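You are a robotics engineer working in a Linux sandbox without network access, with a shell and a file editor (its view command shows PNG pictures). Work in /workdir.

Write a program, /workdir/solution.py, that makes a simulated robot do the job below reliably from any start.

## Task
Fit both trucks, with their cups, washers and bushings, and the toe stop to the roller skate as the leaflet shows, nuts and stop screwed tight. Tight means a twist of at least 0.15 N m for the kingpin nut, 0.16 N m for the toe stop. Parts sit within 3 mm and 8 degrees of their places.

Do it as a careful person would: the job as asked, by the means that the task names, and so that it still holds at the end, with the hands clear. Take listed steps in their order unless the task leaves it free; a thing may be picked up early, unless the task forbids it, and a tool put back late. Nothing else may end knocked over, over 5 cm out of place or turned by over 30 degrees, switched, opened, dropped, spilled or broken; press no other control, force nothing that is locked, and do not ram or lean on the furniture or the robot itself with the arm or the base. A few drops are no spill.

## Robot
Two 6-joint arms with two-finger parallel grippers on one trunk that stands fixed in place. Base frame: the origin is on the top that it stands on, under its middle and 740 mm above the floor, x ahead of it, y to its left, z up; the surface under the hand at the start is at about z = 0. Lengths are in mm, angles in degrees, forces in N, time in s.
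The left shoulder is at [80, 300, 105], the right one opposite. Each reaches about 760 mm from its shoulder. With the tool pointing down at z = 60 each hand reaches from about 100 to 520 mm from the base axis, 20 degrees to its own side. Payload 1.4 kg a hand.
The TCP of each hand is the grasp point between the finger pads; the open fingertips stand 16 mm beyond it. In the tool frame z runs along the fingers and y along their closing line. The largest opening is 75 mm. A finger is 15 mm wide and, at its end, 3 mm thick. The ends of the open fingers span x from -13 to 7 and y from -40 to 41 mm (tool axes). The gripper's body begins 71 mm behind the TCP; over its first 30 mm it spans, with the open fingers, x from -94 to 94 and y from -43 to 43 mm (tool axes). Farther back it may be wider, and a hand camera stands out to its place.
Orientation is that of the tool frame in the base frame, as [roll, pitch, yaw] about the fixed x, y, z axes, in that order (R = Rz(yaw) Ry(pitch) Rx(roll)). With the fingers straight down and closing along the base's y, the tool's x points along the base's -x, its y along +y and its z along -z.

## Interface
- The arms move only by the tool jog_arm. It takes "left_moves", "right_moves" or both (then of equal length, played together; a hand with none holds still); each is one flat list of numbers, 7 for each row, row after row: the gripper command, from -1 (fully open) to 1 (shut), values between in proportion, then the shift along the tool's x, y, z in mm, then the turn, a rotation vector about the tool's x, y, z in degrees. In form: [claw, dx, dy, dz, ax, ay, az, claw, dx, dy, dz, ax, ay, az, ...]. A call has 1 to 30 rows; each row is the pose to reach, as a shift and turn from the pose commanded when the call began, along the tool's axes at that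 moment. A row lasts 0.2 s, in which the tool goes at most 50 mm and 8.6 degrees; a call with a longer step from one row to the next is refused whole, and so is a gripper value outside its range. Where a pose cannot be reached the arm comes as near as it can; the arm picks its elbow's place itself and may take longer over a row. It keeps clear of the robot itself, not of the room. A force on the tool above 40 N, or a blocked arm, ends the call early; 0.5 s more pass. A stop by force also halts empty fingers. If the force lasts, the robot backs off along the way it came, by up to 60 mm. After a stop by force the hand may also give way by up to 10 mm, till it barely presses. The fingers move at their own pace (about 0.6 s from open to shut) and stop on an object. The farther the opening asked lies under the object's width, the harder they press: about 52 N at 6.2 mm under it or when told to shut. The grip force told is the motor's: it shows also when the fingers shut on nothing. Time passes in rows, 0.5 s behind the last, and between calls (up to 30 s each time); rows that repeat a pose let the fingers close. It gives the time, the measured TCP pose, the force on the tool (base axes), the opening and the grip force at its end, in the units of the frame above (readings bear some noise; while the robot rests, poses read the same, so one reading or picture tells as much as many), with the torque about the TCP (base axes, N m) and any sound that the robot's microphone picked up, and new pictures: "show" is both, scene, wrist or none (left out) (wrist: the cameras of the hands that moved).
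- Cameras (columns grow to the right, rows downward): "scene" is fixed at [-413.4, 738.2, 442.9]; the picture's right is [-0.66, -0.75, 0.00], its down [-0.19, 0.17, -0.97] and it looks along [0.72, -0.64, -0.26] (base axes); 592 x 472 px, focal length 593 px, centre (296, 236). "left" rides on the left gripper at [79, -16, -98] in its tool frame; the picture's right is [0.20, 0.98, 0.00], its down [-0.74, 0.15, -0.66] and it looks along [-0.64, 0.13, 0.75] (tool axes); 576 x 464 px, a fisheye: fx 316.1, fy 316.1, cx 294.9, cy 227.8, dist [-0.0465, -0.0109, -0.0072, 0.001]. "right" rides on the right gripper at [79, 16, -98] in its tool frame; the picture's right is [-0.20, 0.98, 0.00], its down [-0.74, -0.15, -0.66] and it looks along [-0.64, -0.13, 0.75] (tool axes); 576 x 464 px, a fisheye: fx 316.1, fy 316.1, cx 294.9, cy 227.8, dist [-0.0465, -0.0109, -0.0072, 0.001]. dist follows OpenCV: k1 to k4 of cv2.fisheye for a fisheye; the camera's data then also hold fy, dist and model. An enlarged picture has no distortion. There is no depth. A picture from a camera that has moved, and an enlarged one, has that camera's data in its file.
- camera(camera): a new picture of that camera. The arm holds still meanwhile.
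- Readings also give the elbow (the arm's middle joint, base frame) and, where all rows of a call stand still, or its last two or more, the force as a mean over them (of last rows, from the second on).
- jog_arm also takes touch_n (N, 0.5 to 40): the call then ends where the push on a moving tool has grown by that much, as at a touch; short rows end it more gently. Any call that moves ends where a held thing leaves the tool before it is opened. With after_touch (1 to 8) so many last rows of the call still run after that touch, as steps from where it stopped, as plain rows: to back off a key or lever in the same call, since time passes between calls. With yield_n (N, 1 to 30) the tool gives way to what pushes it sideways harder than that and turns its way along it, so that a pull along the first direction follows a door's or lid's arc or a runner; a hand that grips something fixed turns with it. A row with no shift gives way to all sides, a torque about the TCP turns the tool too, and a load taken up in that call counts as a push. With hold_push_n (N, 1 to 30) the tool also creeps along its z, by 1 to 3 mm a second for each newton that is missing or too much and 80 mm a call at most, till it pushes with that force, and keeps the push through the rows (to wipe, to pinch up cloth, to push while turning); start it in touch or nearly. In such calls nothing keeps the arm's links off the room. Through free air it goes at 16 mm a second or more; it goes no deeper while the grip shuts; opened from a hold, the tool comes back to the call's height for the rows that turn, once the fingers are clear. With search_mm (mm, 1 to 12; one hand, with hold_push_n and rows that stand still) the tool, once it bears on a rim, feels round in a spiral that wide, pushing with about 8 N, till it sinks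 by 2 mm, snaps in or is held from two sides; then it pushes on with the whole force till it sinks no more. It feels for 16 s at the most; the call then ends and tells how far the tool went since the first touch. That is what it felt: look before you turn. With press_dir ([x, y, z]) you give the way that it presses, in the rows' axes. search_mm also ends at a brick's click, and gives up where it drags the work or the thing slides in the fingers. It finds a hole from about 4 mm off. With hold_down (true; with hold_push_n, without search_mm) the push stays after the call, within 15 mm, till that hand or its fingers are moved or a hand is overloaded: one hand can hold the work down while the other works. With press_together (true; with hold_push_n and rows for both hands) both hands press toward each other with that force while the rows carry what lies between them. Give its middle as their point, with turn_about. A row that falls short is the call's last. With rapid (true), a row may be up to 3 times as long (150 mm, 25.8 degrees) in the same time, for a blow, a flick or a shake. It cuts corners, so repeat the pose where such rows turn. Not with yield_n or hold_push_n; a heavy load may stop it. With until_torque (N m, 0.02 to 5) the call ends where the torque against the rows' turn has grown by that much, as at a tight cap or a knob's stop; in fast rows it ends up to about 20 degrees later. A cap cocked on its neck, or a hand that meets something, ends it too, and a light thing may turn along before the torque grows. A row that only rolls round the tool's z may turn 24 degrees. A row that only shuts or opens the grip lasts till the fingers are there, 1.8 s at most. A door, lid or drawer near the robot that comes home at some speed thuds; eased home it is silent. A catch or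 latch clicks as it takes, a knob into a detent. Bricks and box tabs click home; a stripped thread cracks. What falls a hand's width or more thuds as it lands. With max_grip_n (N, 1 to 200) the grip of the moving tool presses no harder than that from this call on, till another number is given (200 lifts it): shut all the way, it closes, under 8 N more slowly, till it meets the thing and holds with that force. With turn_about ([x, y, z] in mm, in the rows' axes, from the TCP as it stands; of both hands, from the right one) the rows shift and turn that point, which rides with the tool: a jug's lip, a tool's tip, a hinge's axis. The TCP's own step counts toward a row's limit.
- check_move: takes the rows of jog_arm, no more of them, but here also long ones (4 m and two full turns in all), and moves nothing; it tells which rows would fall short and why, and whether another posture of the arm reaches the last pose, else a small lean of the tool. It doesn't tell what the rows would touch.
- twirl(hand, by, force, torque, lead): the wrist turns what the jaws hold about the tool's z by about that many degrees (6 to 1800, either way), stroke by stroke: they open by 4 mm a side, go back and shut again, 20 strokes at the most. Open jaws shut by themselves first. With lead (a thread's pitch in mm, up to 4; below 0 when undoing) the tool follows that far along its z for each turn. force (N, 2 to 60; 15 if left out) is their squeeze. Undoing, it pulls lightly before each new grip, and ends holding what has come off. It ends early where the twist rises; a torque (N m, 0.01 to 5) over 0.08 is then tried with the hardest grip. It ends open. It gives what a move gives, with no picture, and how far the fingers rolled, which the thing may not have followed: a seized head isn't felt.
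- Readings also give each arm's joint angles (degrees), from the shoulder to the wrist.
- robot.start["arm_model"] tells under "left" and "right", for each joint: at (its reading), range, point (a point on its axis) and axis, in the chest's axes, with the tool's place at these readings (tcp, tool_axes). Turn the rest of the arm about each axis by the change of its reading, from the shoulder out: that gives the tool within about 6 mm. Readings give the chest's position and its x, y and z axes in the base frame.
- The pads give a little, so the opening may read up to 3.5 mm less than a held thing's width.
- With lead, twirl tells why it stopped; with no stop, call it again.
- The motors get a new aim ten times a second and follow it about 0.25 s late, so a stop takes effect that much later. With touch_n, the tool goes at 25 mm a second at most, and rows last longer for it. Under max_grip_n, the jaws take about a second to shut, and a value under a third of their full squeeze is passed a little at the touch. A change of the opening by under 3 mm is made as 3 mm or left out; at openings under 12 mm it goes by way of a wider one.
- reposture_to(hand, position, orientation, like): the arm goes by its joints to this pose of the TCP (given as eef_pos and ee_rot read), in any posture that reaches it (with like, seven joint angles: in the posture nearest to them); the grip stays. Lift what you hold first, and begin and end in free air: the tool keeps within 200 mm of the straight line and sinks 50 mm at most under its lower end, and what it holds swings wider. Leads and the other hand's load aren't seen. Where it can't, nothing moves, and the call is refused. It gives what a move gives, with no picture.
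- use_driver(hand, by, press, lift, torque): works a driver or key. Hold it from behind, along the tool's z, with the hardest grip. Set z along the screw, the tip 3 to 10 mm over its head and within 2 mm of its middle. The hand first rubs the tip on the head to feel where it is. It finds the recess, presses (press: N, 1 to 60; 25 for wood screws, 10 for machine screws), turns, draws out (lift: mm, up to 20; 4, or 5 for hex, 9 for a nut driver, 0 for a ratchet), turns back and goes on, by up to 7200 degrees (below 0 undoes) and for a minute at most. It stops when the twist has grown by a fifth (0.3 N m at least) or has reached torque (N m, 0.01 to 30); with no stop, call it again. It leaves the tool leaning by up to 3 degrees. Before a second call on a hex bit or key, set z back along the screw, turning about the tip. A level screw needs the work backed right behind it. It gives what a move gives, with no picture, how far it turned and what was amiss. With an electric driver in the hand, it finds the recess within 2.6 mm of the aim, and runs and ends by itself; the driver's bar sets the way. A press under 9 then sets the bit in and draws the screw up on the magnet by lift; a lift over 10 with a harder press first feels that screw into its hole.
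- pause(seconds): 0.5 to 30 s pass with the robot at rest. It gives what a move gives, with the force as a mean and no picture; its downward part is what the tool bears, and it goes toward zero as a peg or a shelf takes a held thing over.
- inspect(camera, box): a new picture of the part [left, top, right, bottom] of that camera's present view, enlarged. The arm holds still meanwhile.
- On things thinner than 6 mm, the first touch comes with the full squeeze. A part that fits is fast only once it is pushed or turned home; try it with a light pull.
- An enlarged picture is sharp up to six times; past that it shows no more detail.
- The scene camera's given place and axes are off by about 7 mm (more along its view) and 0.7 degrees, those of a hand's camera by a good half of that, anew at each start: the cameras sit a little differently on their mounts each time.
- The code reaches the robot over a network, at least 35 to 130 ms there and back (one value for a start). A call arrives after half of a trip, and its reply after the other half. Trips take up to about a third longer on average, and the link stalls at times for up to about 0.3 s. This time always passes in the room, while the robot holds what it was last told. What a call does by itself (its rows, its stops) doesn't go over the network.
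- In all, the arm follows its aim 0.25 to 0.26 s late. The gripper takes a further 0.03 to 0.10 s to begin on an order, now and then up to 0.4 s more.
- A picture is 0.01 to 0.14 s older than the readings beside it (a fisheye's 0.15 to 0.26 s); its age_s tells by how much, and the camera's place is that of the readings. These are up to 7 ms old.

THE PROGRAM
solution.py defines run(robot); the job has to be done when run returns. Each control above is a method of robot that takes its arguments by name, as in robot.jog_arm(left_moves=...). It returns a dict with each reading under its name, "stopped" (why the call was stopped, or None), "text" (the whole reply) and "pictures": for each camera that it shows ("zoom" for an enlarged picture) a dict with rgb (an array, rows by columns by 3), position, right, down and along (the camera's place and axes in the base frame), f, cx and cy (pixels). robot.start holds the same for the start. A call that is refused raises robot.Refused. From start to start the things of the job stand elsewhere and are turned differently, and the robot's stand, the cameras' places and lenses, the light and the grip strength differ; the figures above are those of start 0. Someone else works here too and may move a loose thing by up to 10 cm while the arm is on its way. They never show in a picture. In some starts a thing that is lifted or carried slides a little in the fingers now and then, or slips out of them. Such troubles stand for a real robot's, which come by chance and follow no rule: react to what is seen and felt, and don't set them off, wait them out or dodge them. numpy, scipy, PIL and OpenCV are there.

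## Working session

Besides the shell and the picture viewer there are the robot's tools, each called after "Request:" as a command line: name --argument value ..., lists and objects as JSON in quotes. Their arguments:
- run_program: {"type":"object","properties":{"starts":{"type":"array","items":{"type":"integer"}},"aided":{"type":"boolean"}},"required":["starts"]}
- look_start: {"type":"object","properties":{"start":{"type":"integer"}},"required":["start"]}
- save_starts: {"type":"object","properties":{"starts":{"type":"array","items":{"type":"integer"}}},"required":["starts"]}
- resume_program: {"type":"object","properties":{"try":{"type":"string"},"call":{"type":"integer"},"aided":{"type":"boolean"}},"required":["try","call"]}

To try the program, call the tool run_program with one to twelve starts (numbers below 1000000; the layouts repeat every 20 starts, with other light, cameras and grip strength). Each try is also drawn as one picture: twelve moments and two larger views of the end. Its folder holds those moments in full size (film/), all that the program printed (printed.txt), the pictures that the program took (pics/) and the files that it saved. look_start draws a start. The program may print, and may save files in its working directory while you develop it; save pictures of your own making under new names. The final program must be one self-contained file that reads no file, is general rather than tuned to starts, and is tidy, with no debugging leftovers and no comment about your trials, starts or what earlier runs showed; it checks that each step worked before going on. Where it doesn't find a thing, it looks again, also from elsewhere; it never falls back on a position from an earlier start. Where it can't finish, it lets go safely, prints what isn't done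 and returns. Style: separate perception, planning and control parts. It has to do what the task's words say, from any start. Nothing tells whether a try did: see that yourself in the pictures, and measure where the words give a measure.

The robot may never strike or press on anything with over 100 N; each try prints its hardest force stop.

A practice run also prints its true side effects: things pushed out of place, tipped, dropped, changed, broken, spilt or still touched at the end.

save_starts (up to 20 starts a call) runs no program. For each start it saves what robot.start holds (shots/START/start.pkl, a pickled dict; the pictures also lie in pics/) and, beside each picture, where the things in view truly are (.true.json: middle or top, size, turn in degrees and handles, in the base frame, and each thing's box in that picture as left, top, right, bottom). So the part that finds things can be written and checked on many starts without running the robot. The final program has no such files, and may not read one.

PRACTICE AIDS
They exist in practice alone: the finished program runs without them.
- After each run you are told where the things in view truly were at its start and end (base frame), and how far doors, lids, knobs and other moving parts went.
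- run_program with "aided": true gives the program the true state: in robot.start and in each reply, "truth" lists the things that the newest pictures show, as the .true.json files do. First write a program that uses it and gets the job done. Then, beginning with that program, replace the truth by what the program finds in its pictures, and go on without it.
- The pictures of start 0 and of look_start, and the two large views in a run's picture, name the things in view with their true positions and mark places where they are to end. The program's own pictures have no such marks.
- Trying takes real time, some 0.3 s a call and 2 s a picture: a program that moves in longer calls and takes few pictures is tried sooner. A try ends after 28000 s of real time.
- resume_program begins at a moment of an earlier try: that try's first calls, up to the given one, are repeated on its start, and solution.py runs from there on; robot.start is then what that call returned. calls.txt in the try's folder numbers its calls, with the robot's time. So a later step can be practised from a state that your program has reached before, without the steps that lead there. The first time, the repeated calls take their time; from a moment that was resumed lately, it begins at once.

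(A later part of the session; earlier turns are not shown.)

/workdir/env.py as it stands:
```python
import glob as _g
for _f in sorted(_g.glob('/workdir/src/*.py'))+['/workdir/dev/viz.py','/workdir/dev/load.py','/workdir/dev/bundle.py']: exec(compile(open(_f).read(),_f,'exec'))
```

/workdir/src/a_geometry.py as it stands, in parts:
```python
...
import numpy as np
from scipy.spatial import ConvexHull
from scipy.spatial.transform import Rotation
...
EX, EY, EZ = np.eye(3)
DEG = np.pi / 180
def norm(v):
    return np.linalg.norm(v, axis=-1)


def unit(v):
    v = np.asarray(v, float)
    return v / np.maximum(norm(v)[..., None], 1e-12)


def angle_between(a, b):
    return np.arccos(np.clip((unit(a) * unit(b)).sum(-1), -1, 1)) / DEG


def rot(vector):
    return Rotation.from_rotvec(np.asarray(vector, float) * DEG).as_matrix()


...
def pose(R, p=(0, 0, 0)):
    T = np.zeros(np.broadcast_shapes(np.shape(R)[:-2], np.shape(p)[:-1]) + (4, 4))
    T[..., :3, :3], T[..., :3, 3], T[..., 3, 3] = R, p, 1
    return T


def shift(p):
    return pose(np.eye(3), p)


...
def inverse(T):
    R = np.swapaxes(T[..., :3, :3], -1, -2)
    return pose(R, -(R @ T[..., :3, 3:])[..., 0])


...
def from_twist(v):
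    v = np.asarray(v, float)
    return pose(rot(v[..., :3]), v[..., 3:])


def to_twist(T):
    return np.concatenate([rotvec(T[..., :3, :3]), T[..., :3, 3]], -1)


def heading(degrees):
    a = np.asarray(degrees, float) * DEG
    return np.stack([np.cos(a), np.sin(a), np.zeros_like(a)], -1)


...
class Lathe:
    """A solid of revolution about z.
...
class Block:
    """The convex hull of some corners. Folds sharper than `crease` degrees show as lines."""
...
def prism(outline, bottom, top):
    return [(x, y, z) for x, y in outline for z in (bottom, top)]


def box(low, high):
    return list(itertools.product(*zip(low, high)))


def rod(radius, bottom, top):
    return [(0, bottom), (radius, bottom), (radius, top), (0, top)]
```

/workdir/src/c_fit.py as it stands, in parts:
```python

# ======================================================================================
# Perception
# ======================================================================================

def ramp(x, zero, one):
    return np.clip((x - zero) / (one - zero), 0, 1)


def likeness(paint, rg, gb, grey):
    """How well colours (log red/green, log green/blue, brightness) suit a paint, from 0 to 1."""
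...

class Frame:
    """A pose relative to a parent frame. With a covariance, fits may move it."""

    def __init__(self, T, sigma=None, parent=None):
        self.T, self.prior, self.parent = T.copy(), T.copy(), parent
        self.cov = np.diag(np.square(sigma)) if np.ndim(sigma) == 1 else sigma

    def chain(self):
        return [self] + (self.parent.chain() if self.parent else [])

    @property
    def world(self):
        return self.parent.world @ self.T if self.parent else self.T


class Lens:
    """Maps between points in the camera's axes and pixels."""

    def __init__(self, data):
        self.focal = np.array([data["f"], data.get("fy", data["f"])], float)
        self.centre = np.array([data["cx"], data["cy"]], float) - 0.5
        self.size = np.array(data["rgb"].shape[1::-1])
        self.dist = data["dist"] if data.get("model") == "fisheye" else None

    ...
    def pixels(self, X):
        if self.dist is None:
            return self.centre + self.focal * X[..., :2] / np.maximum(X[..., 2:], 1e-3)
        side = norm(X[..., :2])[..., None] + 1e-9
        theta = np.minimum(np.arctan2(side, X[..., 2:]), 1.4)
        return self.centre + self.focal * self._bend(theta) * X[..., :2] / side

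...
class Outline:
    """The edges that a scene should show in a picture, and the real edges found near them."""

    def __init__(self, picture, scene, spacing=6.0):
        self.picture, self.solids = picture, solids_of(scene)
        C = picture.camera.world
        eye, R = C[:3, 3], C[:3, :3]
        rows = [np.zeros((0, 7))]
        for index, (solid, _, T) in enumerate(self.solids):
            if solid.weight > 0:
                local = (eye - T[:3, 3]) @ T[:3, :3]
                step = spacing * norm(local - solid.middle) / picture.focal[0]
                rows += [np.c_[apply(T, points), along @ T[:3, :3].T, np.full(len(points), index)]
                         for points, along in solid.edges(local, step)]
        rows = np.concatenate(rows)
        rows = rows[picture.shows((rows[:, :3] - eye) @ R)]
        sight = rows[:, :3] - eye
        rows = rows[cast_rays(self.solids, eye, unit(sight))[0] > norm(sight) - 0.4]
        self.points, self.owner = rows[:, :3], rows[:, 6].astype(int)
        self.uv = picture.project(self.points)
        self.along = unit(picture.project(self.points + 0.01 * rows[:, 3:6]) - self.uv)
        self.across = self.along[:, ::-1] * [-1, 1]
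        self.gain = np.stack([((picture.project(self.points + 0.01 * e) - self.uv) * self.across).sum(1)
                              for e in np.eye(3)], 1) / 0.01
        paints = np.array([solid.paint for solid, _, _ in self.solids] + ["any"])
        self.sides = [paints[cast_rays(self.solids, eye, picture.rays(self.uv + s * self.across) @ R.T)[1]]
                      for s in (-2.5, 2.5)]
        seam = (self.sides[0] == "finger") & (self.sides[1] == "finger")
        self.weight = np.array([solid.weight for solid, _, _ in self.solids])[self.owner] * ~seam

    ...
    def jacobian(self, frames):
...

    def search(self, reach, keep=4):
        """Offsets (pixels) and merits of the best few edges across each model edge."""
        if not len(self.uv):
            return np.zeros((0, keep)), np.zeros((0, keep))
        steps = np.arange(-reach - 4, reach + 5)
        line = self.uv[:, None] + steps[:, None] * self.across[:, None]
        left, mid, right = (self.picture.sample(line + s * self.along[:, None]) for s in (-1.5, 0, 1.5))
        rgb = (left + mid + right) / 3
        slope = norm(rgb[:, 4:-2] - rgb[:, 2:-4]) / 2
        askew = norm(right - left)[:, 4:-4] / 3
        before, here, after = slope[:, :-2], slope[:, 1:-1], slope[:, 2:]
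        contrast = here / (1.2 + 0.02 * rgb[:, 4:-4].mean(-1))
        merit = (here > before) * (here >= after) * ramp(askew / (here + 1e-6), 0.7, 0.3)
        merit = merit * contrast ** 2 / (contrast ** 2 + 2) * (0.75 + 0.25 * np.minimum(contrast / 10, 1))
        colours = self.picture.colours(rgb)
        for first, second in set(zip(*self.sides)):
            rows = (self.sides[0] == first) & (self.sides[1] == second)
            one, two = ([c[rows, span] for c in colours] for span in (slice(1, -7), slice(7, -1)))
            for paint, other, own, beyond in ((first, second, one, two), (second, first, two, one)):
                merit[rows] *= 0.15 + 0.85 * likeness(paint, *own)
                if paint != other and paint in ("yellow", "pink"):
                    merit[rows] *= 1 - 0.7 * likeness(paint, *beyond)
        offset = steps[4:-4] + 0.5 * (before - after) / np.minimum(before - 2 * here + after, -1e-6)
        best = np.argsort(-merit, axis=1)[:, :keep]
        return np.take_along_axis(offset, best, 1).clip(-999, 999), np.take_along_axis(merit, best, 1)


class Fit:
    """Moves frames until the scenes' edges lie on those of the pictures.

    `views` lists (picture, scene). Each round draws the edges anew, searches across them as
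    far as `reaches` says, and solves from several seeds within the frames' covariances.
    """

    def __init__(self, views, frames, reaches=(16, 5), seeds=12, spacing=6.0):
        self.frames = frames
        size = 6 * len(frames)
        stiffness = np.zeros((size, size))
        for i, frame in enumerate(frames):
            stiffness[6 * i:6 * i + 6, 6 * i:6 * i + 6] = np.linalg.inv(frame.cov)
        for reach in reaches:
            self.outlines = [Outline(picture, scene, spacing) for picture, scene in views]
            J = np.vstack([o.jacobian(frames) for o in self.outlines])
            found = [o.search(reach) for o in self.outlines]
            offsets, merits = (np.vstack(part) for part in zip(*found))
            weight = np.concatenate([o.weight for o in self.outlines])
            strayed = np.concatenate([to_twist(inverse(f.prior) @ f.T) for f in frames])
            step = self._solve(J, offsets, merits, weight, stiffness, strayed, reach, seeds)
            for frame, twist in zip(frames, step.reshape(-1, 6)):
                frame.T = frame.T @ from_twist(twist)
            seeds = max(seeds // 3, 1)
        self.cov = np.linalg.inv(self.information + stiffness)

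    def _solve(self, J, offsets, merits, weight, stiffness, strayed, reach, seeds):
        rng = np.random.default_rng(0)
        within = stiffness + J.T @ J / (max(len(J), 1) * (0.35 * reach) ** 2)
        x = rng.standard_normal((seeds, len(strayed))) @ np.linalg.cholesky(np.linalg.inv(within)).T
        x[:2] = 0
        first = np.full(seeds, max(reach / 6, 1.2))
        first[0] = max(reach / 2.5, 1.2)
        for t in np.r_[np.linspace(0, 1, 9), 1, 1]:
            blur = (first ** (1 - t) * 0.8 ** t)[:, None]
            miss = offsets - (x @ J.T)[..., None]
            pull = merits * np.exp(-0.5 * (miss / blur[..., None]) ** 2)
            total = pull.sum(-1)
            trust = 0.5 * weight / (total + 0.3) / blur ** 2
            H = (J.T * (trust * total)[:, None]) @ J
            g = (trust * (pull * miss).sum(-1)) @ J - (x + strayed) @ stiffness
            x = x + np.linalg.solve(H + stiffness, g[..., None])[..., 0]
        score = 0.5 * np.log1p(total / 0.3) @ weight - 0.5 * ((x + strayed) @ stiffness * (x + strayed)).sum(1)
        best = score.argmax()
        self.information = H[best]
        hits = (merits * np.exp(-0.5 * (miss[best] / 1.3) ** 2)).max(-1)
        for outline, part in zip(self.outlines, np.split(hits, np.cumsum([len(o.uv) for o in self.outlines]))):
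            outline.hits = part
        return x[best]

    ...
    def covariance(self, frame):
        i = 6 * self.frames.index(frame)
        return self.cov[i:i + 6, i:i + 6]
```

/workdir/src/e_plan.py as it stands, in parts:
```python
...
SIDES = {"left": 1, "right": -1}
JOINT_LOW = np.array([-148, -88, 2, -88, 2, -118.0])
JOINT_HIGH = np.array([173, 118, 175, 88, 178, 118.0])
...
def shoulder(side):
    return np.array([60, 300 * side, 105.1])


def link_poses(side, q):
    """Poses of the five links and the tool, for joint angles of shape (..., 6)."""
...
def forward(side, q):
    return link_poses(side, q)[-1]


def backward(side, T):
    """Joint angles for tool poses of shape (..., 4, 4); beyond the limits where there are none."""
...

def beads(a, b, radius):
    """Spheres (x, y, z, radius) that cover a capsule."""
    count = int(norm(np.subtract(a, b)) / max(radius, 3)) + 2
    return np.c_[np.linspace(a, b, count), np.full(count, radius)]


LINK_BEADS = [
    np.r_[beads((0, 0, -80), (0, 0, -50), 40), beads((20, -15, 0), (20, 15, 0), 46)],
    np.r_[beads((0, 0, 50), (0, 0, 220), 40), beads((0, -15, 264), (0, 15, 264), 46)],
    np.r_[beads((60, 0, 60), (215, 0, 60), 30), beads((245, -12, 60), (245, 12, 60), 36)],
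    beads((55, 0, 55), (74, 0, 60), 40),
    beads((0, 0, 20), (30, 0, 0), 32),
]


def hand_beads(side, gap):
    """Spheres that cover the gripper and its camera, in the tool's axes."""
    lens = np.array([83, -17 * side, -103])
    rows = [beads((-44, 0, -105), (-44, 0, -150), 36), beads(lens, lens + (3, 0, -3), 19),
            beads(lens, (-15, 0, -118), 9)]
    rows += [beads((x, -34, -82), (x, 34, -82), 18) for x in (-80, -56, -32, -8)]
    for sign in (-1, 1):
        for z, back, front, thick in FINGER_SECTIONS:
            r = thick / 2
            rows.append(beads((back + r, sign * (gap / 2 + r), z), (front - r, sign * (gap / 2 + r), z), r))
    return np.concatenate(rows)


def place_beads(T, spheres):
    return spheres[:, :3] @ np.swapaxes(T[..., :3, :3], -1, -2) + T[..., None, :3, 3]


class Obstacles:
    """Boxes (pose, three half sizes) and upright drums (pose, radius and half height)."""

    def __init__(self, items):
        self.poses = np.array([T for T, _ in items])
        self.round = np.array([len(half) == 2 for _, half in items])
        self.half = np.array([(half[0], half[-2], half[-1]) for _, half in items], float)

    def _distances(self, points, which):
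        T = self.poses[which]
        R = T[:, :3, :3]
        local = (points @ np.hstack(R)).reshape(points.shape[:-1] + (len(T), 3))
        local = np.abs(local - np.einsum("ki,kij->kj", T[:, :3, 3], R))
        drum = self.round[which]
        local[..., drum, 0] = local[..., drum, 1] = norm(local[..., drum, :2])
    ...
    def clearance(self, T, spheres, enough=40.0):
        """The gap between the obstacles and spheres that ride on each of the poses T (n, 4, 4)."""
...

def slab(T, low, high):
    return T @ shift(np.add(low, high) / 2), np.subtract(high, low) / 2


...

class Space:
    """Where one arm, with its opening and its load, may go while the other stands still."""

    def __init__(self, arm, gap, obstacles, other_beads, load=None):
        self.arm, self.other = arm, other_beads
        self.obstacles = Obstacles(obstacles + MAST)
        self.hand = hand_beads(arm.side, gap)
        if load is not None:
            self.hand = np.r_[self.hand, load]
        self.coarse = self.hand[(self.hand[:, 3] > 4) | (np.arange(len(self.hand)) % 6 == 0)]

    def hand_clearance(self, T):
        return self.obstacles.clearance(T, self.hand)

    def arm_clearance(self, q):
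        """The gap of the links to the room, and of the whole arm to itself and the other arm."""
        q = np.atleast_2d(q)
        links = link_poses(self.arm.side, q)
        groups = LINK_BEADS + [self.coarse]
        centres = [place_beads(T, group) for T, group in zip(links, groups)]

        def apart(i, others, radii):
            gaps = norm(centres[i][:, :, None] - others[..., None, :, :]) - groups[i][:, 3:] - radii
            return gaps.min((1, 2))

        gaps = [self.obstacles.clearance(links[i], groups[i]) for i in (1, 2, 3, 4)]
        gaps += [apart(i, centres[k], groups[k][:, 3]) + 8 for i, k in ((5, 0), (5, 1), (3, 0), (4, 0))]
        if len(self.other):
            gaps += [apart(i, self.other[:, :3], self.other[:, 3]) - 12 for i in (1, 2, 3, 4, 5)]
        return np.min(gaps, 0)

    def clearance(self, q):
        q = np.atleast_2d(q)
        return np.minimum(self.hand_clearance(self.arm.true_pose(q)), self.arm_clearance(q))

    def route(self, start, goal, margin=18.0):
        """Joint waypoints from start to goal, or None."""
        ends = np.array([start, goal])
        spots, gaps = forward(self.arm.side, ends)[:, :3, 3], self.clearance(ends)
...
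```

View /workdir/pics/m.png

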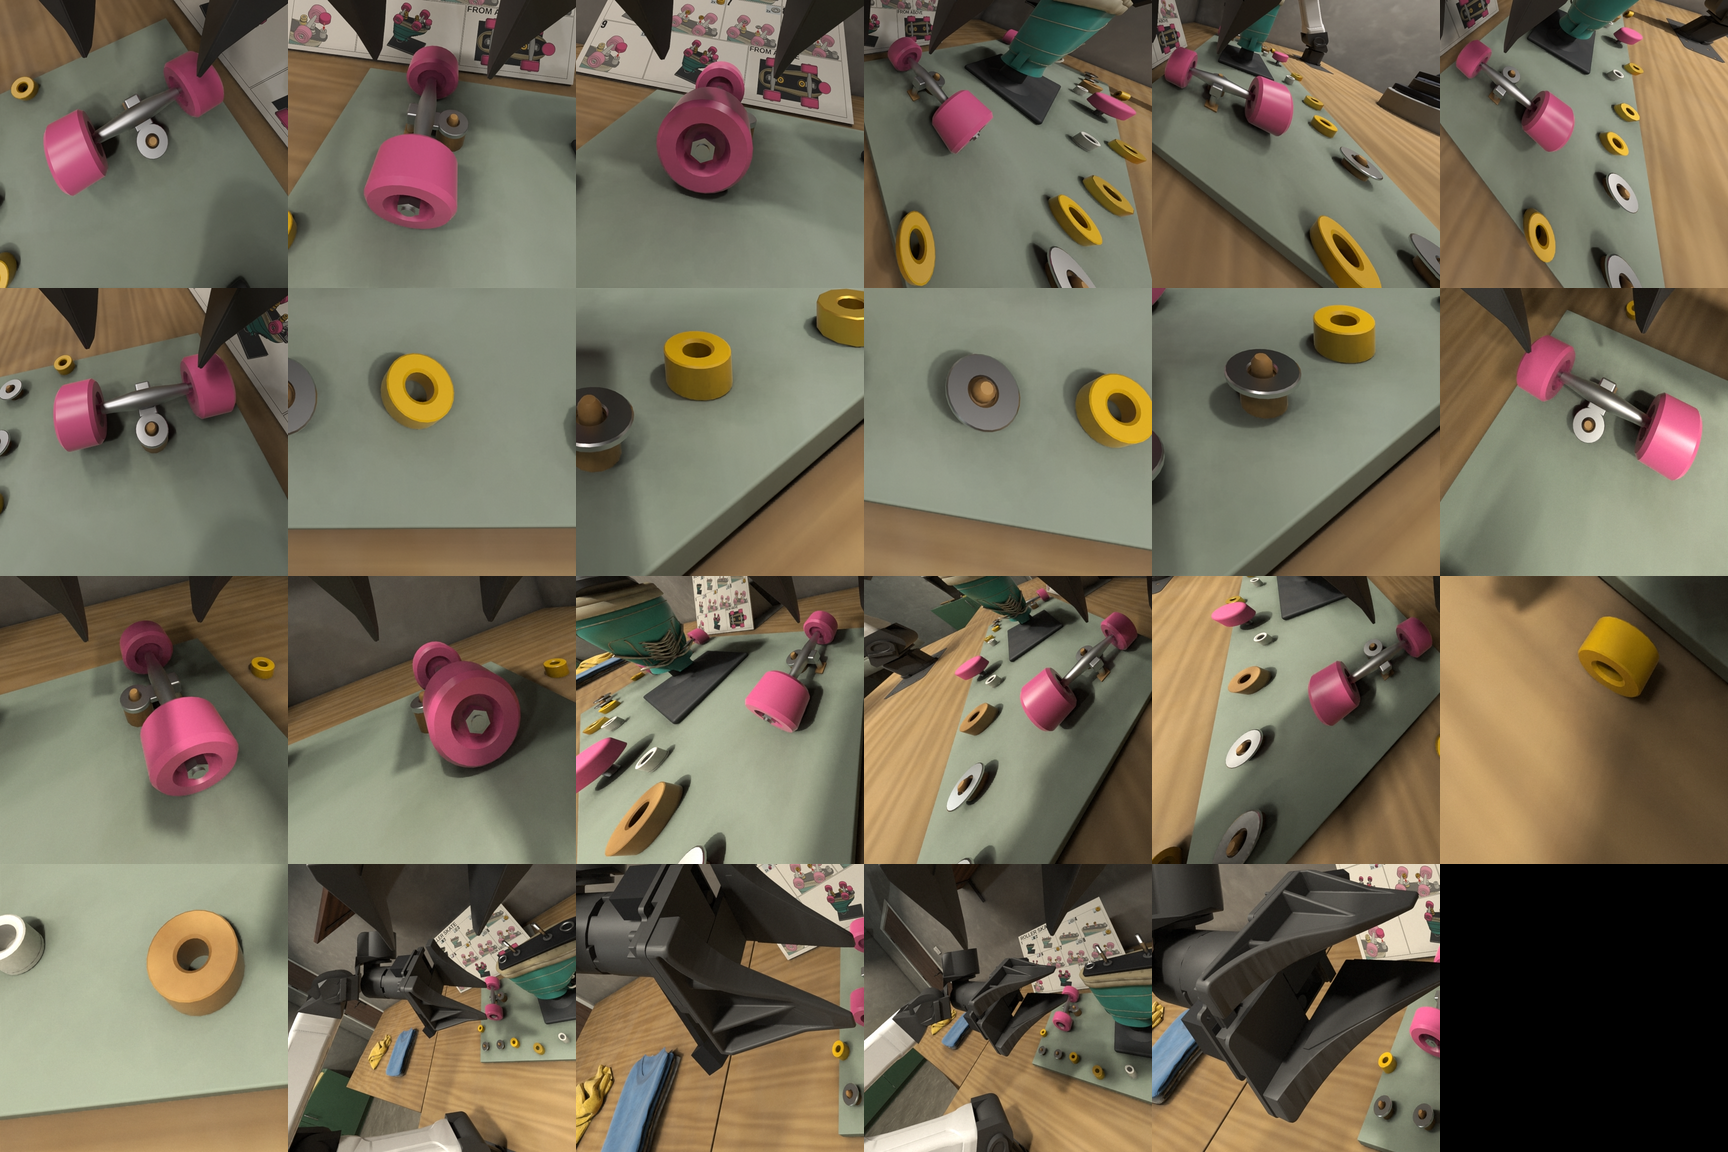

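```bash
cd /workdir && mkdir -p old && cp -r src old/src1 && mv t[0-9]*.py x1.py old/ && cat >> src/a_geometry.py <<'E'


def ring(outer, inner, bottom, top, bevel, mouth):
    """The profile of a ring with bevelled edges outside and inside."""
    return [(inner + mouth, bottom), (outer - bevel, bottom), (outer, bottom + bevel), (outer, top - bevel),
            (outer - bevel, top), (inner + mouth, top), (inner, top - mouth), (inner, bottom + mouth),
            (inner + mouth, bottom)]


def rounded(corners, cuts):
    """A polygon with arcs that begin `cuts` before its corners."""
    corners, outline = np.array(corners, float), []
    for before, corner, after, cut in zip(np.roll(corners, 1, 0), corners, np.roll(corners, -1, 0), cuts):
        a, b = unit(before - corner), unit(after - corner)
        bulge = 2 * np.sin(angle_between(a, b) * DEG / 2)
        outline += [corner + cut * ((1 - t) ** 2 * a + t * t * b) / ((1 - t) ** 2 + bulge * t * (1 - t) + t * t)
                    for t in np.linspace(0, 1, 5 if cut else 1)]
    return outline


def beads(a, b, radius):
    """Spheres (x, y, z, radius) that cover a capsule."""
    count = int(norm(np.subtract(a, b)) / max(radius, 3)) + 2
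    return np.c_[np.linspace(a, b, count), np.full(count, radius)]


def place_beads(T, spheres):
    return spheres[:, :3] @ np.swapaxes(T[..., :3, :3], -1, -2) + T[..., None, :3, 3]


def slab(T, low, high):
    return T @ shift(np.add(low, high) / 2), np.subtract(high, low) / 2


def drum(T, radius, bottom, top):
    return T @ shift(EZ * (bottom + top) / 2), (radius, (top - bottom) / 2)


class Frame:
    """A pose relative to a parent frame. With a covariance, fits may move it."""

    def __init__(self, T, sigma=None, parent=None):
        self.parent = parent
        self.expect(T, sigma)

    def expect(self, T, sigma):
        """Sets the pose, and how far it may be off: six deviations or a covariance."""
        self.T, self.prior = T.copy(), T.copy()
        self.cov = np.diag(np.square(sigma)) if np.ndim(sigma) == 1 else sigma

    def chain(self):
        return [self] + (self.parent.chain() if self.parent else [])

    @property
    def world(self):
        return self.parent.world @ self.T if self.parent else self.T
E
cat > src/b_shapes.py <<'E'


# ======================================================================================
# The shapes of the job. The world frame is the board's: the table top under its middle.
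# ======================================================================================

ORIGIN = np.eye(4)
MAT_HALF, MAT_TOP = np.array([130.0, 330.0]), 12.0
SKATE = shift((0, 5, 202.8))
LEAFLET = pose(rot([0, 32, 0]), (157, 0, 0))
PINS = [SKATE @ shift((0, y, 0)) for y in (34, -34)]
SOCKETS = [SKATE @ shift((0, y, 0)) for y in (70, -70)]
BOSS = SKATE @ shift((0, -106, 0))
PIN_TOP, SOCKET_TOP, BOSS_TOP = 49.7, 7.0, 24.0
WASHER_PEGS = [shift((-95, y, 0)) for y in (300, 245, -245, -300)]
TRUCK_PEGS = [shift((45, y, 0)) for y in (222, -222)]
STOP_HOLDER = shift((-95, -174, 0))


def floor_level(p):
    return MAT_TOP * (np.abs(np.asarray(p)[..., :2]) < MAT_HALF).all(-1)


def mirrored(half):
    return half + [(-x, y) for x, y in half[::-1]]


BENCH_SHAPE = [
    Block("wood", box((-500, -900, -30), (400, 900, 0)), weight=0),
    Block("mat", box((*-MAT_HALF, 0), (*MAT_HALF, MAT_TOP))),
    Block("black", prism(rounded(mirrored([(59, -77), (59, 108.5)]), [4] * 4), MAT_TOP, 21.5), crease=99),
    Block("any", box((0, 76, 0), (30, 500, 302)), at=LEAFLET, weight=0),
    Lathe("wood", ring(14, 5, MAT_TOP, 29.5, 0.4, 0.4), (6,), STOP_HOLDER),
    *[Lathe("wood", [(0, 12), (7.5, 12), (7.5, 22), (3.5, 22), (3.5, 28), (1.5, 31), (0, 31)], at=T, weight=0)
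      for T in WASHER_PEGS],
    *[Lathe("wood", [(0, 12), (11, 12), (11, 30), (4, 30), (4, 38), (2, 41), (0, 41)], at=T, weight=0)
      for T in TRUCK_PEGS],
]
SOLE_OUTLINE = mirrored([(15, -106), (36, -88), (44, -50), (34, 85), (18, 105)])
SKATE_SHAPE = [
    Block("black", prism(rounded(mirrored([(12.1, -120), (25.8, -70.5), (20.7, 87.8)]), [7, 0, 7, 7, 0, 7]), -8, 0),
          crease=99, at=SKATE, weight=0.5),
    Block("black", prism(rounded(mirrored([(25.8, -70.5), (20.7, 87.8)]), [0, 7, 7, 0]), -6.1, -1),
          crease=99, at=SKATE, weight=0.5),
    Block("sole", prism(SOLE_OUTLINE, -26, -6.15), at=SKATE, weight=0),
    Block("teal", prism(SOLE_OUTLINE, -50, -26) + box((-32, 5, -165), (32, 90, -160)), at=SKATE, weight=0),
    Lathe("steel", ring(10.5, 4.2, -0.5, BOSS_TOP, 0.5, 1), (2, 6), BOSS),
    *[Lathe("steel", ring(11.25, 7.9, -0.5, SOCKET_TOP, 0.5, 1), (2, 6), T) for T in SOCKETS],
    *[Lathe("steel", [(0, 0), (8.5, 0), (8.5, 4.05), (3.78, 4.05), (3.78, PIN_TOP - 1), (2.8, PIN_TOP),
                      (0, PIN_TOP)], (2, 3), T) for T in PINS],
]

FLOORS = [slab(ORIGIN, (-700, -900, -50), (500, 900, 0)), slab(ORIGIN, (*-MAT_HALF, -50), (*MAT_HALF, MAT_TOP))]
FIXTURES = [
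    slab(ORIGIN, (-59, -77, 0), (59, 109, 22)),
    slab(ORIGIN, (380, -900, 0), (500, 900, 900)),
    slab(ORIGIN, (-500, -700, 0), (500, -578, 900)),
    slab(ORIGIN, (-500, 560, 0), (500, 900, 70)),
    slab(LEAFLET, (-3, 73, 0), (100, 503, 305)),
    slab(SKATE, (-26, -120, -10), (26, 88, 0)),
    slab(SKATE, (-45, -106, -85), (45, 106, -6)),
    slab(SKATE, (-38, -20, -190), (38, 100, -80)),
    drum(BOSS, 10.5, -5, BOSS_TOP),
    drum(STOP_HOLDER, 14, 0, 30),
    *[drum(T, 11.3, -5, SOCKET_TOP) for T in SOCKETS],
    *[drum(T, 4, -5, PIN_TOP) for T in PINS],
    *[drum(T, 7.5, 0, 31) for T in WASHER_PEGS],
    *[drum(T, 11, 0, 41) for T in TRUCK_PEGS],
]


class Kind:
    """A kind of loose part. Its z points up when it is fitted, and its origin is its middle.

    The fingers close on `radius`, and stay above `grip_floor` so that they don't meet the skate.
    """

    def __init__(self, name, shape, radius, half, grip_floor, two_sided=False):
        self.name, self.shape, self.two_sided = name, shape, two_sided
        self.radius, self.half, self.grip_floor = radius, half, grip_floor
        self.bulk = [drum(ORIGIN, radius, -half, half)]
        self.guards = []
        self.beads = np.array([[0, 0, 0, np.hypot(radius, half)]])


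CUP = Kind("cup", [Lathe("white", [(0, -7.9), (7.05, -7.9), (7.6, -7.35), (7.6, 7.35), (7.05, 7.9), (5.75, 7.9),
                                   (4.5, 6.65), (4.5, -5), (0, -5)], (3, 6))], 7.6, 7.9, 0.6)
WASHER = Kind("washer", [Lathe("steel", ring(12, 4.6, -1.2, 1.2, 0.4, 0.3), (3,))], 12, 1.2, -6, True)
BUSHING = Kind("bushing", [Lathe("yellow", ring(10.5, 4.5, -6, 6, 0.7, 0.7), (6, 7))], 10.5, 6, -3.5, True)
NUT = Kind("nut", [Lathe("yellow", ring(10.95, 4.3, -5.5, 5.5, 0.4, 0.5), (6, 7))], 11, 5.5, -3, True)
STOP = Kind("toe stop", [
    Lathe("pink", [(0, -5.1), (11.8, -5.1), (19, -1), (19, 15.3), (17.9, 17.9), (15.3, 19), (0, 19)], (2,)),
    Lathe("steel", [(0, -19), (2.9, -19), (3.9, -18), (3.9, -5.1), (0, -5.1)])], 19, 19, 3)

AXLE = pose(rot([-90, 0, 0]), (24, 0, 9.2))
WHEELS = [AXLE @ shift(EZ * along) for along in (-55, 55)]
PIVOT = np.array([36, 0, -17.8])
TRUCK = Kind("truck", [
    Lathe("steel", ring(13, 5.9, -2.6, 2.6, 0.3, 0.3), (3, 6)),
    Lathe("steel", [(0, -38.7), (4.65, -38.7), (7.9, -10), (7.9, 10), (4.65, 38.7), (0, 38.7)], at=AXLE),
    Lathe("steel", rod(4, 0, 15.3), at=shift(PIVOT)),
    Block("steel", box((11, -7.5, -2.5), (39, 7.5, 2.5)), weight=0.5),
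    *[Lathe("pink", [(0, -9), (14.9, -9), (14.9, -15), (23.85, -15), (27, -11.85), (27, 11.85), (23.85, 15),
                     (14.9, 15), (14.9, 9), (0, 9)], (2, 7), T) for T in WHEELS]], 7.9, 2.6, 3.6)
TRUCK.guards = [drum(T, 27, -15, 15) for T in WHEELS]
TRUCK.bulk = TRUCK.guards + [drum(AXLE, 8, -40, 40), drum(ORIGIN, 13, -2.6, 2.6), drum(shift(PIVOT), 7, 0, 20)]
TRUCK.beads = np.array([(24, -55, 9, 30), (24, 55, 9, 30), (0, 0, 0, 14), (30, 0, -3, 20)], float)
E
python3 - <<'E'
s=open('/workdir/src/e_plan.py').read()
kin=s[s.index('SIDES = '):s.index('def beads(')]
open('/workdir/src/c_robot.py','w').write('''

# ======================================================================================
# The robot: kinematics, outer shape, and the error of its readings
# ======================================================================================

'''+kin+'''LINK_BEADS = [
    np.r_[beads((0, 0, -80), (0, 0, -50), 40), beads((20, -15, 0), (20, 15, 0), 46)],
    np.r_[beads((0, 0, 50), (0, 0, 220), 40), beads((0, -15, 264), (0, 15, 264), 46)],
    np.r_[beads((60, 0, 60), (215, 0, 60), 30), beads((245, -12, 60), (245, 12, 60), 36)],
    beads((55, 0, 55), (74, 0, 60), 40),
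    beads((0, 0, 20), (30, 0, 0), 32),
]
MAST = [drum(shift((10, 0, 0)), 50, 0, 90), drum(pose(rot([0, -21, 0]), (27, 0, 70)), 22, 0, 520),
        slab(ORIGIN, (-190, -70, 560), (-50, 70, 720))]

WIDE_OPEN = 75.0
PAD = np.array([0, 0, 10.5])
TIP_CORNERS = np.array([(6, 0, 16), (-6.6, 0, 16)])
# Each section of a finger is its z, the x of its back and of its front, and its thickness.
FINGER_SECTIONS = [(14.6, -7.5, 6.1, 3), (11, -10.5, 6, 3.8), (7, -14, 6, 4.6), (2, -18.5, 6, 5.6),
                   (-4, -24, 6, 6.8), (-11, -31, 6.5, 9), (-20, -39, 7, 13), (-33, -53, 8, 19), (-52, -90, 10, 28)]
FINGER_KNUCKLE = [(5.8, 1.05, -9.4), (5.8, 7.35, -9.4), (-28.5, 1.05, -9.4), (-28.5, 5.2, -9.4)]
FINGER_SHAPES = {sign: [
    Block("finger", np.multiply(corners, (1, sign, 1)), crease=179, weight=weight) for corners, weight in (
        (FINGER_KNUCKLE + [(x, y, 15.3) for x in (6, -6.6) for y in (-0.2, 3)], 1),
        (FINGER_KNUCKLE + [(5.4, 3.45, -57), (5.4, 27.4, -57), (-70.7, 3.45, -57), (-70.7, 17, -57)], 1),
        (box((-90, 2, -75), (9, 32, -50)), 0))] for sign in (-1, 1)}
PALM_SHAPE = [Block("finger", box((-94, -50, -100), (11, 50, -66)), weight=0),
              Lathe("finger", rod(34, -210, -100), at=shift((-44, 0, 0)), weight=0)]
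CAMERA_SHAPE = [Block("finger", box((-16, -16, -26), (16, 16, -0.5)), weight=0)]


def hand_beads(side, gap):
    """Spheres that cover the gripper and its camera, in the tool's axes."""
    lens = np.array([83, -17 * side, -103])
    rows = [beads((-44, 0, -105), (-44, 0, -150), 36), beads(lens, lens + (3, 0, -3), 21),
            beads(lens, (-15, 0, -118), 9)]
    rows += [beads((x, -34, -82), (x, 34, -82), 18) for x in (-80, -56, -32, -8)]
    for sign in (-1, 1):
        for z, back, front, thick in FINGER_SECTIONS:
            r = thick / 2
            rows.append(beads((back + r, sign * (gap / 2 + r), z), (front - r, sign * (gap / 2 + r), z), r))
    return np.concatenate(rows)


def coarse(spheres):
    return spheres[(spheres[:, 3] > 4) | (np.arange(len(spheres)) % 5 == 0)]


def weight_moments(side, q):
    """The moment of the arm's own weight about each joint, roughly, in N m."""
    links = link_poses(side, q)
    weights = ((1, (0, 0, 150), 14), (2, (130, 0, 50), 10), (3, (60, 0, 50), 5), (5, (-40, 0, -110), 8))
    moments = []
    for joint, axis in enumerate((2, 1, 1, 1, 2, 0)):
        hinge = links[min(joint, 4)]
        lever = sum(newtons * (links[k][..., :3, :] @ np.r_[p, 1] - hinge[..., :3, 3])
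                    for k, p, newtons in weights if k >= joint)
        moments.append((np.cross(lever, -EZ) * hinge[..., :3, axis]).sum(-1) / 1000)
    return np.stack(moments, -1)


class Calibration:
    """A Kalman filter for where the hands truly are, given what the motors read.

    The state has rows of six: the pose of the robot in the world, then for each arm the errors
    of its stand and of its tool, and joint errors that are constant, grow with the angle, grow
    with the weight borne, follow the backlash, or hold only near the present posture.
    """

    ROBOT_SIGMA = [(0.1, 0.1, 2, 20, 20, 0.5)]
    ARM_SIGMA = [(0.2, 0.2, 0.1, 1.5, 1.5, 1.5), (0.4, 0.4, 0.4, 1, 1, 1), (1, 1, 1, 2, 2, 3),
                 (0.3, 0.3, 0.3, 0.5, 0.5, 0.5), (0.01, 0.1, 0.1, 0.5, 0.5, 0.5),
                 (0.15, 0.03, 0.03, 0.1, 0.15, 0.15), (0.1, 0.08, 0.08, 0.2, 0.25, 0.3)]
    FLOOR = np.diag(np.square([0.06, 0.06, 0.06, 0.25, 0.25, 0.25]))
    NEARBY = 25.0

    def __init__(self):
        self.origin = ORIGIN
        self.sigma = np.ravel(self.ROBOT_SIGMA + 2 * self.ARM_SIGMA)
        self.state, self.cov = np.zeros(len(self.sigma)), np.diag(self.sigma ** 2)

    @property
    def base(self):
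        return from_twist(self.state[:6]) @ self.origin

    def _entries(self, side):
        return np.r_[0:6, 6 * len(self.ARM_SIGMA) * (side < 0) + np.arange(6, 6 + 6 * len(self.ARM_SIGMA))]

    def tool_pose(self, side, q, backlash, change=0.0):
        state = self.state[self._entries(side)] + change
        robot, stand, tool, zero, gain, sag, play, near = np.moveaxis(state.reshape(state.shape[:-1] + (-1, 6)), -2, 0)
        q = q + zero + gain * (q - (20, 25, 80, 45, 90, 0)) / 60 + sag * weight_moments(side, q) + play * backlash + near
        stand = shift(shoulder(side)) @ from_twist(stand) @ shift(-shoulder(side))
        return from_twist(robot) @ self.origin @ stand @ forward(side, q) @ from_twist(tool)

    def expect(self, side, q, backlash):
        """The tool's pose, its slopes along the state, and its covariance."""
        entries = self._entries(side)
        T = self.tool_pose(side, q, backlash, 1e-3 * np.eye(len(entries) + 1)[:, 1:])
        J = np.zeros((6, len(self.state)))
        J[:, entries] = to_twist(inverse(T[0]) @ T[1:]).T / 1e-3
        return T[0], J, J @ self.cov @ J.T + self.FLOOR

    def learn(self, side, q, backlash, seen, seen_cov):
        """Takes over a tool pose that a fit has found, starting from the expected one."""
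        T, J, cov = self.expect(side, q, backlash)
        gain = self.cov @ J.T @ np.linalg.inv(cov)
        self.state = self.state + gain @ to_twist(inverse(T) @ seen)
        self.cov = self.cov - gain @ (cov - seen_cov) @ gain.T

    def travel(self, side, degrees):
        """Forgets what held only near the former posture."""
        near, kept = self._entries(side)[-6:], np.exp(-degrees / self.NEARBY)
        self.state[near] *= kept
        self.cov[near] *= kept
        self.cov[:, near] *= kept
        self.cov[near, near] += (1 - kept ** 2) * self.sigma[near] ** 2


def read_pose(reply, name):
    R = Rotation.from_euler("xyz", reply[name + "_ee_rot"], degrees=True).as_matrix()
    return pose(R, reply[name + "_eef_pos"])


def camera_pose(data):
    R = Rotation.from_matrix(np.transpose([data["right"], data["down"], data["along"]])).as_matrix()
    return pose(R, data["position"])


class Arm:
    """What is known of one arm. `goal` is the commanded pose, in the terms of the readings."""

    def __init__(self, name, start, calibration):
        self.name, self.side, self.calibration = name, SIDES[name], calibration
        self.goal, self.opening, self.squeeze = read_pose(start, name), WIDE_OPEN, None
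        self.backlash, self.lag = np.zeros(6), np.zeros(6)
        self.tool = Frame(ORIGIN)
        self.camera = Frame(inverse(self.goal) @ camera_pose(start["pictures"][name]), parent=self.tool)
        self.lens, self.cast = Lens(start["pictures"][name]), np.zeros(2)
        self.fingers = {sign: Frame(ORIGIN, parent=self.tool) for sign in (-1, 1)}
        self.q, self.held = backward(self.side, self.goal), None
        self.read(start)

    def read(self, reply):
        q = backward(self.side, read_pose(reply, self.name))
        self.gap = reply[self.name + "_finger_gap"]
        self.force, self.torque = (np.array(reply[self.name + key]) for key in ("_ft_force", "_wrist_torque"))
        self.calibration.travel(self.side, max(np.abs(q - self.q).max() - 1, 0.2))
        self.q = q
        self.refresh()

    def refresh(self):
        T, _, cov = self.calibration.expect(self.side, self.q, self.backlash)
        self.tool.expect(T, cov)
        for sign, finger in self.fingers.items():
            finger.T = shift(EY * sign * self.gap / 2)

    def learn(self, fit):
        self.calibration.learn(self.side, self.q, self.backlash, self.tool.T, fit.covariance(self.tool))

    def true_pose(self, q):
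        return self.calibration.tool_pose(self.side, q, self.backlash)

    def solve(self, T):
        """The joint readings at which the tool truly has the poses T."""
        q = backward(self.side, inverse(self.calibration.base) @ T)
        for _ in range(3):
            q = np.clip(q, JOINT_LOW - 15, JOINT_HIGH + 15)
            q = backward(self.side, forward(self.side, q) @ inverse(self.true_pose(q)) @ T)
        return q

    def scene(self):
        return [(PALM_SHAPE, self.tool), (CAMERA_SHAPE, self.camera),
                *[(FINGER_SHAPES[sign], finger) for sign, finger in self.fingers.items()]]

    def hand(self, gap=None):
        """Spheres that cover the hand and what it holds."""
        spheres = hand_beads(self.side, self.gap if gap is None else gap)
        if self.held is None:
            return spheres
        load = self.held.kind.beads
        return np.r_[spheres, np.c_[place_beads(self.held.frame.T, load), load[:, 3]]]

    def body(self, q):
        """Spheres that cover the whole arm in the world, at one posture or several."""
        links = [self.calibration.base @ T for T in link_poses(self.side, np.atleast_2d(q))[:5]]
        links.append(self.true_pose(np.atleast_2d(q)))
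        return np.concatenate([np.c_[centres, group[:, 3]]
                               for T, group in zip(links, LINK_BEADS + [coarse(self.hand())])
                               for centres in place_beads(T, group)])
''')
obs=s[s.index('class Obstacles'):s.index('def slab(')]
sp=s[s.index('    def clearance(self, q):\n        q = np.atleast_2d(q)'):]
open('/workdir/src/f_space.py','w').write('''

# ======================================================================================
# Planning
# ======================================================================================

'''+obs+'''class Space:
    """Where one arm, with its opening and its load, may go while the other stands still."""

    def __init__(self, arm, obstacles, other=(), gap=None):
        self.arm, self.other, self.base = arm, other, arm.calibration.base
        things = obstacles + [(self.base @ T, half) for T, half in MAST]
        self.things, self.obstacles = Obstacles(things), Obstacles(things + FLOORS)
        self.hand = arm.hand(gap)

    def hand_clearance(self, T):
        return self.obstacles.clearance(T, self.hand)

    def arm_clearance(self, q):
        """The gap of the links to the room, and of the whole arm to itself and the other arm."""
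        q = np.atleast_2d(q)
        links = [self.base @ T for T in link_poses(self.arm.side, q)[:5]] + [self.arm.true_pose(q)]
        groups = LINK_BEADS + [coarse(self.hand)]
        centres = [place_beads(T, group) for T, group in zip(links, groups)]

        def apart(i, others, radii):
            squares = ((centres[i] ** 2).sum(-1)[..., None] + (others ** 2).sum(-1)[..., None, :]
                       - 2 * centres[i] @ np.swapaxes(others, -1, -2))
            return (np.sqrt(np.abs(squares)) - groups[i][:, 3:] - radii).min((1, 2))

        gaps = [self.obstacles.clearance(links[i], groups[i]) for i in (1, 2, 3, 4)]
        gaps += [apart(i, centres[k], groups[k][:, 3]) + 8 for i, k in ((5, 0), (5, 1), (3, 0), (4, 0))]
        if len(self.other):
            gaps += [apart(i, self.other[:, :3], self.other[:, 3]) - 12 for i in (1, 2, 3, 4, 5)]
        return np.min(gaps, 0)

'''+sp)
import os
os.remove('/workdir/src/e_plan.py');os.rename('/workdir/src/c_fit.py','/workdir/src/d_fit.py')
s=open('/workdir/src/d_fit.py').read()
s=s[:s.index('class Frame:')]+s[s.index('class Lens:'):]
s=s.replace('''    """The edges that a scene should show in a picture, and the real edges found near them."""

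    def __init__(self, picture, scene, spacing=6.0):''','''    """The edges that the `drawn` frames of a scene should show in a picture."""

    def __init__(self, picture, scene, drawn, spacing=6.0):''').replace('''        for index, (solid, _, T) in enumerate(self.solids):
            if solid.weight > 0:''','''        for index, (solid, frame, T) in enumerate(self.solids):
            if solid.weight > 0 and frame in drawn:''')
s=s.replace('''    def search(self, reach, keep=4):''','''    def sweep(self, reach):
        """The shift of the whole outline, up to `reach` pixels, at which it suits the picture best."""
        if len(self.uv) < 8:
            return np.zeros(2)
        coarseness = max(reach / 24, 1)
        small = cv2.resize(self.picture.rgb, None, fx=1 / coarseness, fy=1 / coarseness, interpolation=cv2.INTER_AREA)
        span, colours = int(reach / coarseness), self.picture.colours(small)
        slopes = np.stack(np.gradient(small, axis=(1, 0)), -1) / (2.5 + 0.04 * colours[2])[..., None, None]
        strength = norm(norm(slopes)) ** 2

        def shifted(layer, uv):
            u, v = np.clip(((uv + 0.5) / coarseness).astype(int), 0, np.array(layer.shape[::-1]) - 1).T
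            windows = np.lib.stride_tricks.sliding_window_view(np.pad(layer, span), (2 * span + 1,) * 2)
            return windows[v, u]

        merits = np.zeros((len(self.uv), 2 * span + 1, 2 * span + 1), np.float32)
        eighths = np.round(np.arctan2(self.across[:, 1], self.across[:, 0]) / np.pi * 8) % 8
        for eighth in np.unique(eighths):
            share = norm(slopes @ heading(22.5 * eighth)[:2]) ** 2 / (strength + 1e-6)
            layer = cv2.GaussianBlur(share ** 4 * strength / (strength + 1), (0, 0), 1.0)
            merits[eighths == eighth] = shifted(layer, self.uv[eighths == eighth])
        for paints, sign in zip(self.sides, (-2, 2)):
            for paint in set(paints) - {"any"}:
                beside = (self.uv + sign * coarseness * self.across)[paints == paint]
                merits[paints == paint] *= 0.3 + 0.7 * shifted(likeness(paint, *colours), beside)
        shifts = np.stack(np.meshgrid(*[np.arange(-span, span + 1)] * 2), -1)
        score = np.tensordot(self.weight, merits, 1) * (1 - 0.2 * (norm(shifts) / span) ** 2)
        return shifts.reshape(-1, 2)[score.argmax()] * coarseness

    def search(self, reach, keep=4):''')
s=s[:s.index('class Fit:')]+'''class Fit:
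    """Moves frames until a scene's edges lie on those of the pictures.

    It first slides the outlines as a whole by up to `sweep` pixels. Each round then draws the
    edges anew, searches across them as far as `reaches` says, and solves from several seeds
    within the frames' covariances.
    """

    def __init__(self, pictures, scene, frames, drawn=None, sweep=0, reaches=(14, 5), seeds=12, spacing=6.0):
        self.frames = frames
        stiffness = block_diag(*[np.linalg.inv(frame.cov) for frame in frames])
        for reach in [None] * bool(sweep) + list(reaches):
            self.outlines = [Outline(picture, scene, drawn or frames, spacing) for picture in pictures]
            J = np.vstack([o.jacobian(frames) for o in self.outlines])
            strayed = np.concatenate([to_twist(inverse(f.prior) @ f.T) for f in frames])
            if reach is None:
                offsets = np.concatenate([o.across @ o.sweep(sweep) for o in self.outlines])
                step = np.linalg.solve(J.T @ J + (len(J) + 1) * stiffness, offsets @ J)
            else:
                offsets, merits = (np.vstack(part) for part in zip(*[o.search(reach) for o in self.outlines]))
                weight = np.concatenate([o.weight for o in self.outlines])
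                step = self._solve(J, offsets, merits, weight, stiffness, strayed, reach, seeds)
                seeds = max(seeds // 3, 1)
            for frame, twist in zip(frames, step.reshape(-1, 6)):
                frame.T = frame.T @ from_twist(twist)
        self.cov = np.linalg.inv(self.information + stiffness)

'''+s[s.index('    def _solve('):]
open('/workdir/src/d_fit.py','w').write(s)
s=open('/workdir/src/a_geometry.py').read()
s=s.replace('from scipy.spatial import ConvexHull','from scipy.linalg import block_diag\nfrom scipy.spatial import ConvexHull')
open('/workdir/src/a_geometry.py','w').write(s)
E
python3 -c "
exec(open('env.py').read())
L=load(7);c=Calibration();c.origin=shift([-318,-18,0]);A={h:Arm(h,L[0]['r'],c) for h in SIDES};a=A['left']
import time;t=time.time();a.refresh();print(time.time()-t,np.sqrt(np.diag(a.tool.cov)),weight_moments(1,a.q),a.solve(a.tool.T)-a.q)
"
```

```text
0.0011796951293945312 [ 2.07  2.7   3.78 24.29 22.05  8.75] [0.   8.4  4.84 0.18 0.   0.  ] [ 0. -0.  0.  0. -0.  0.]
```

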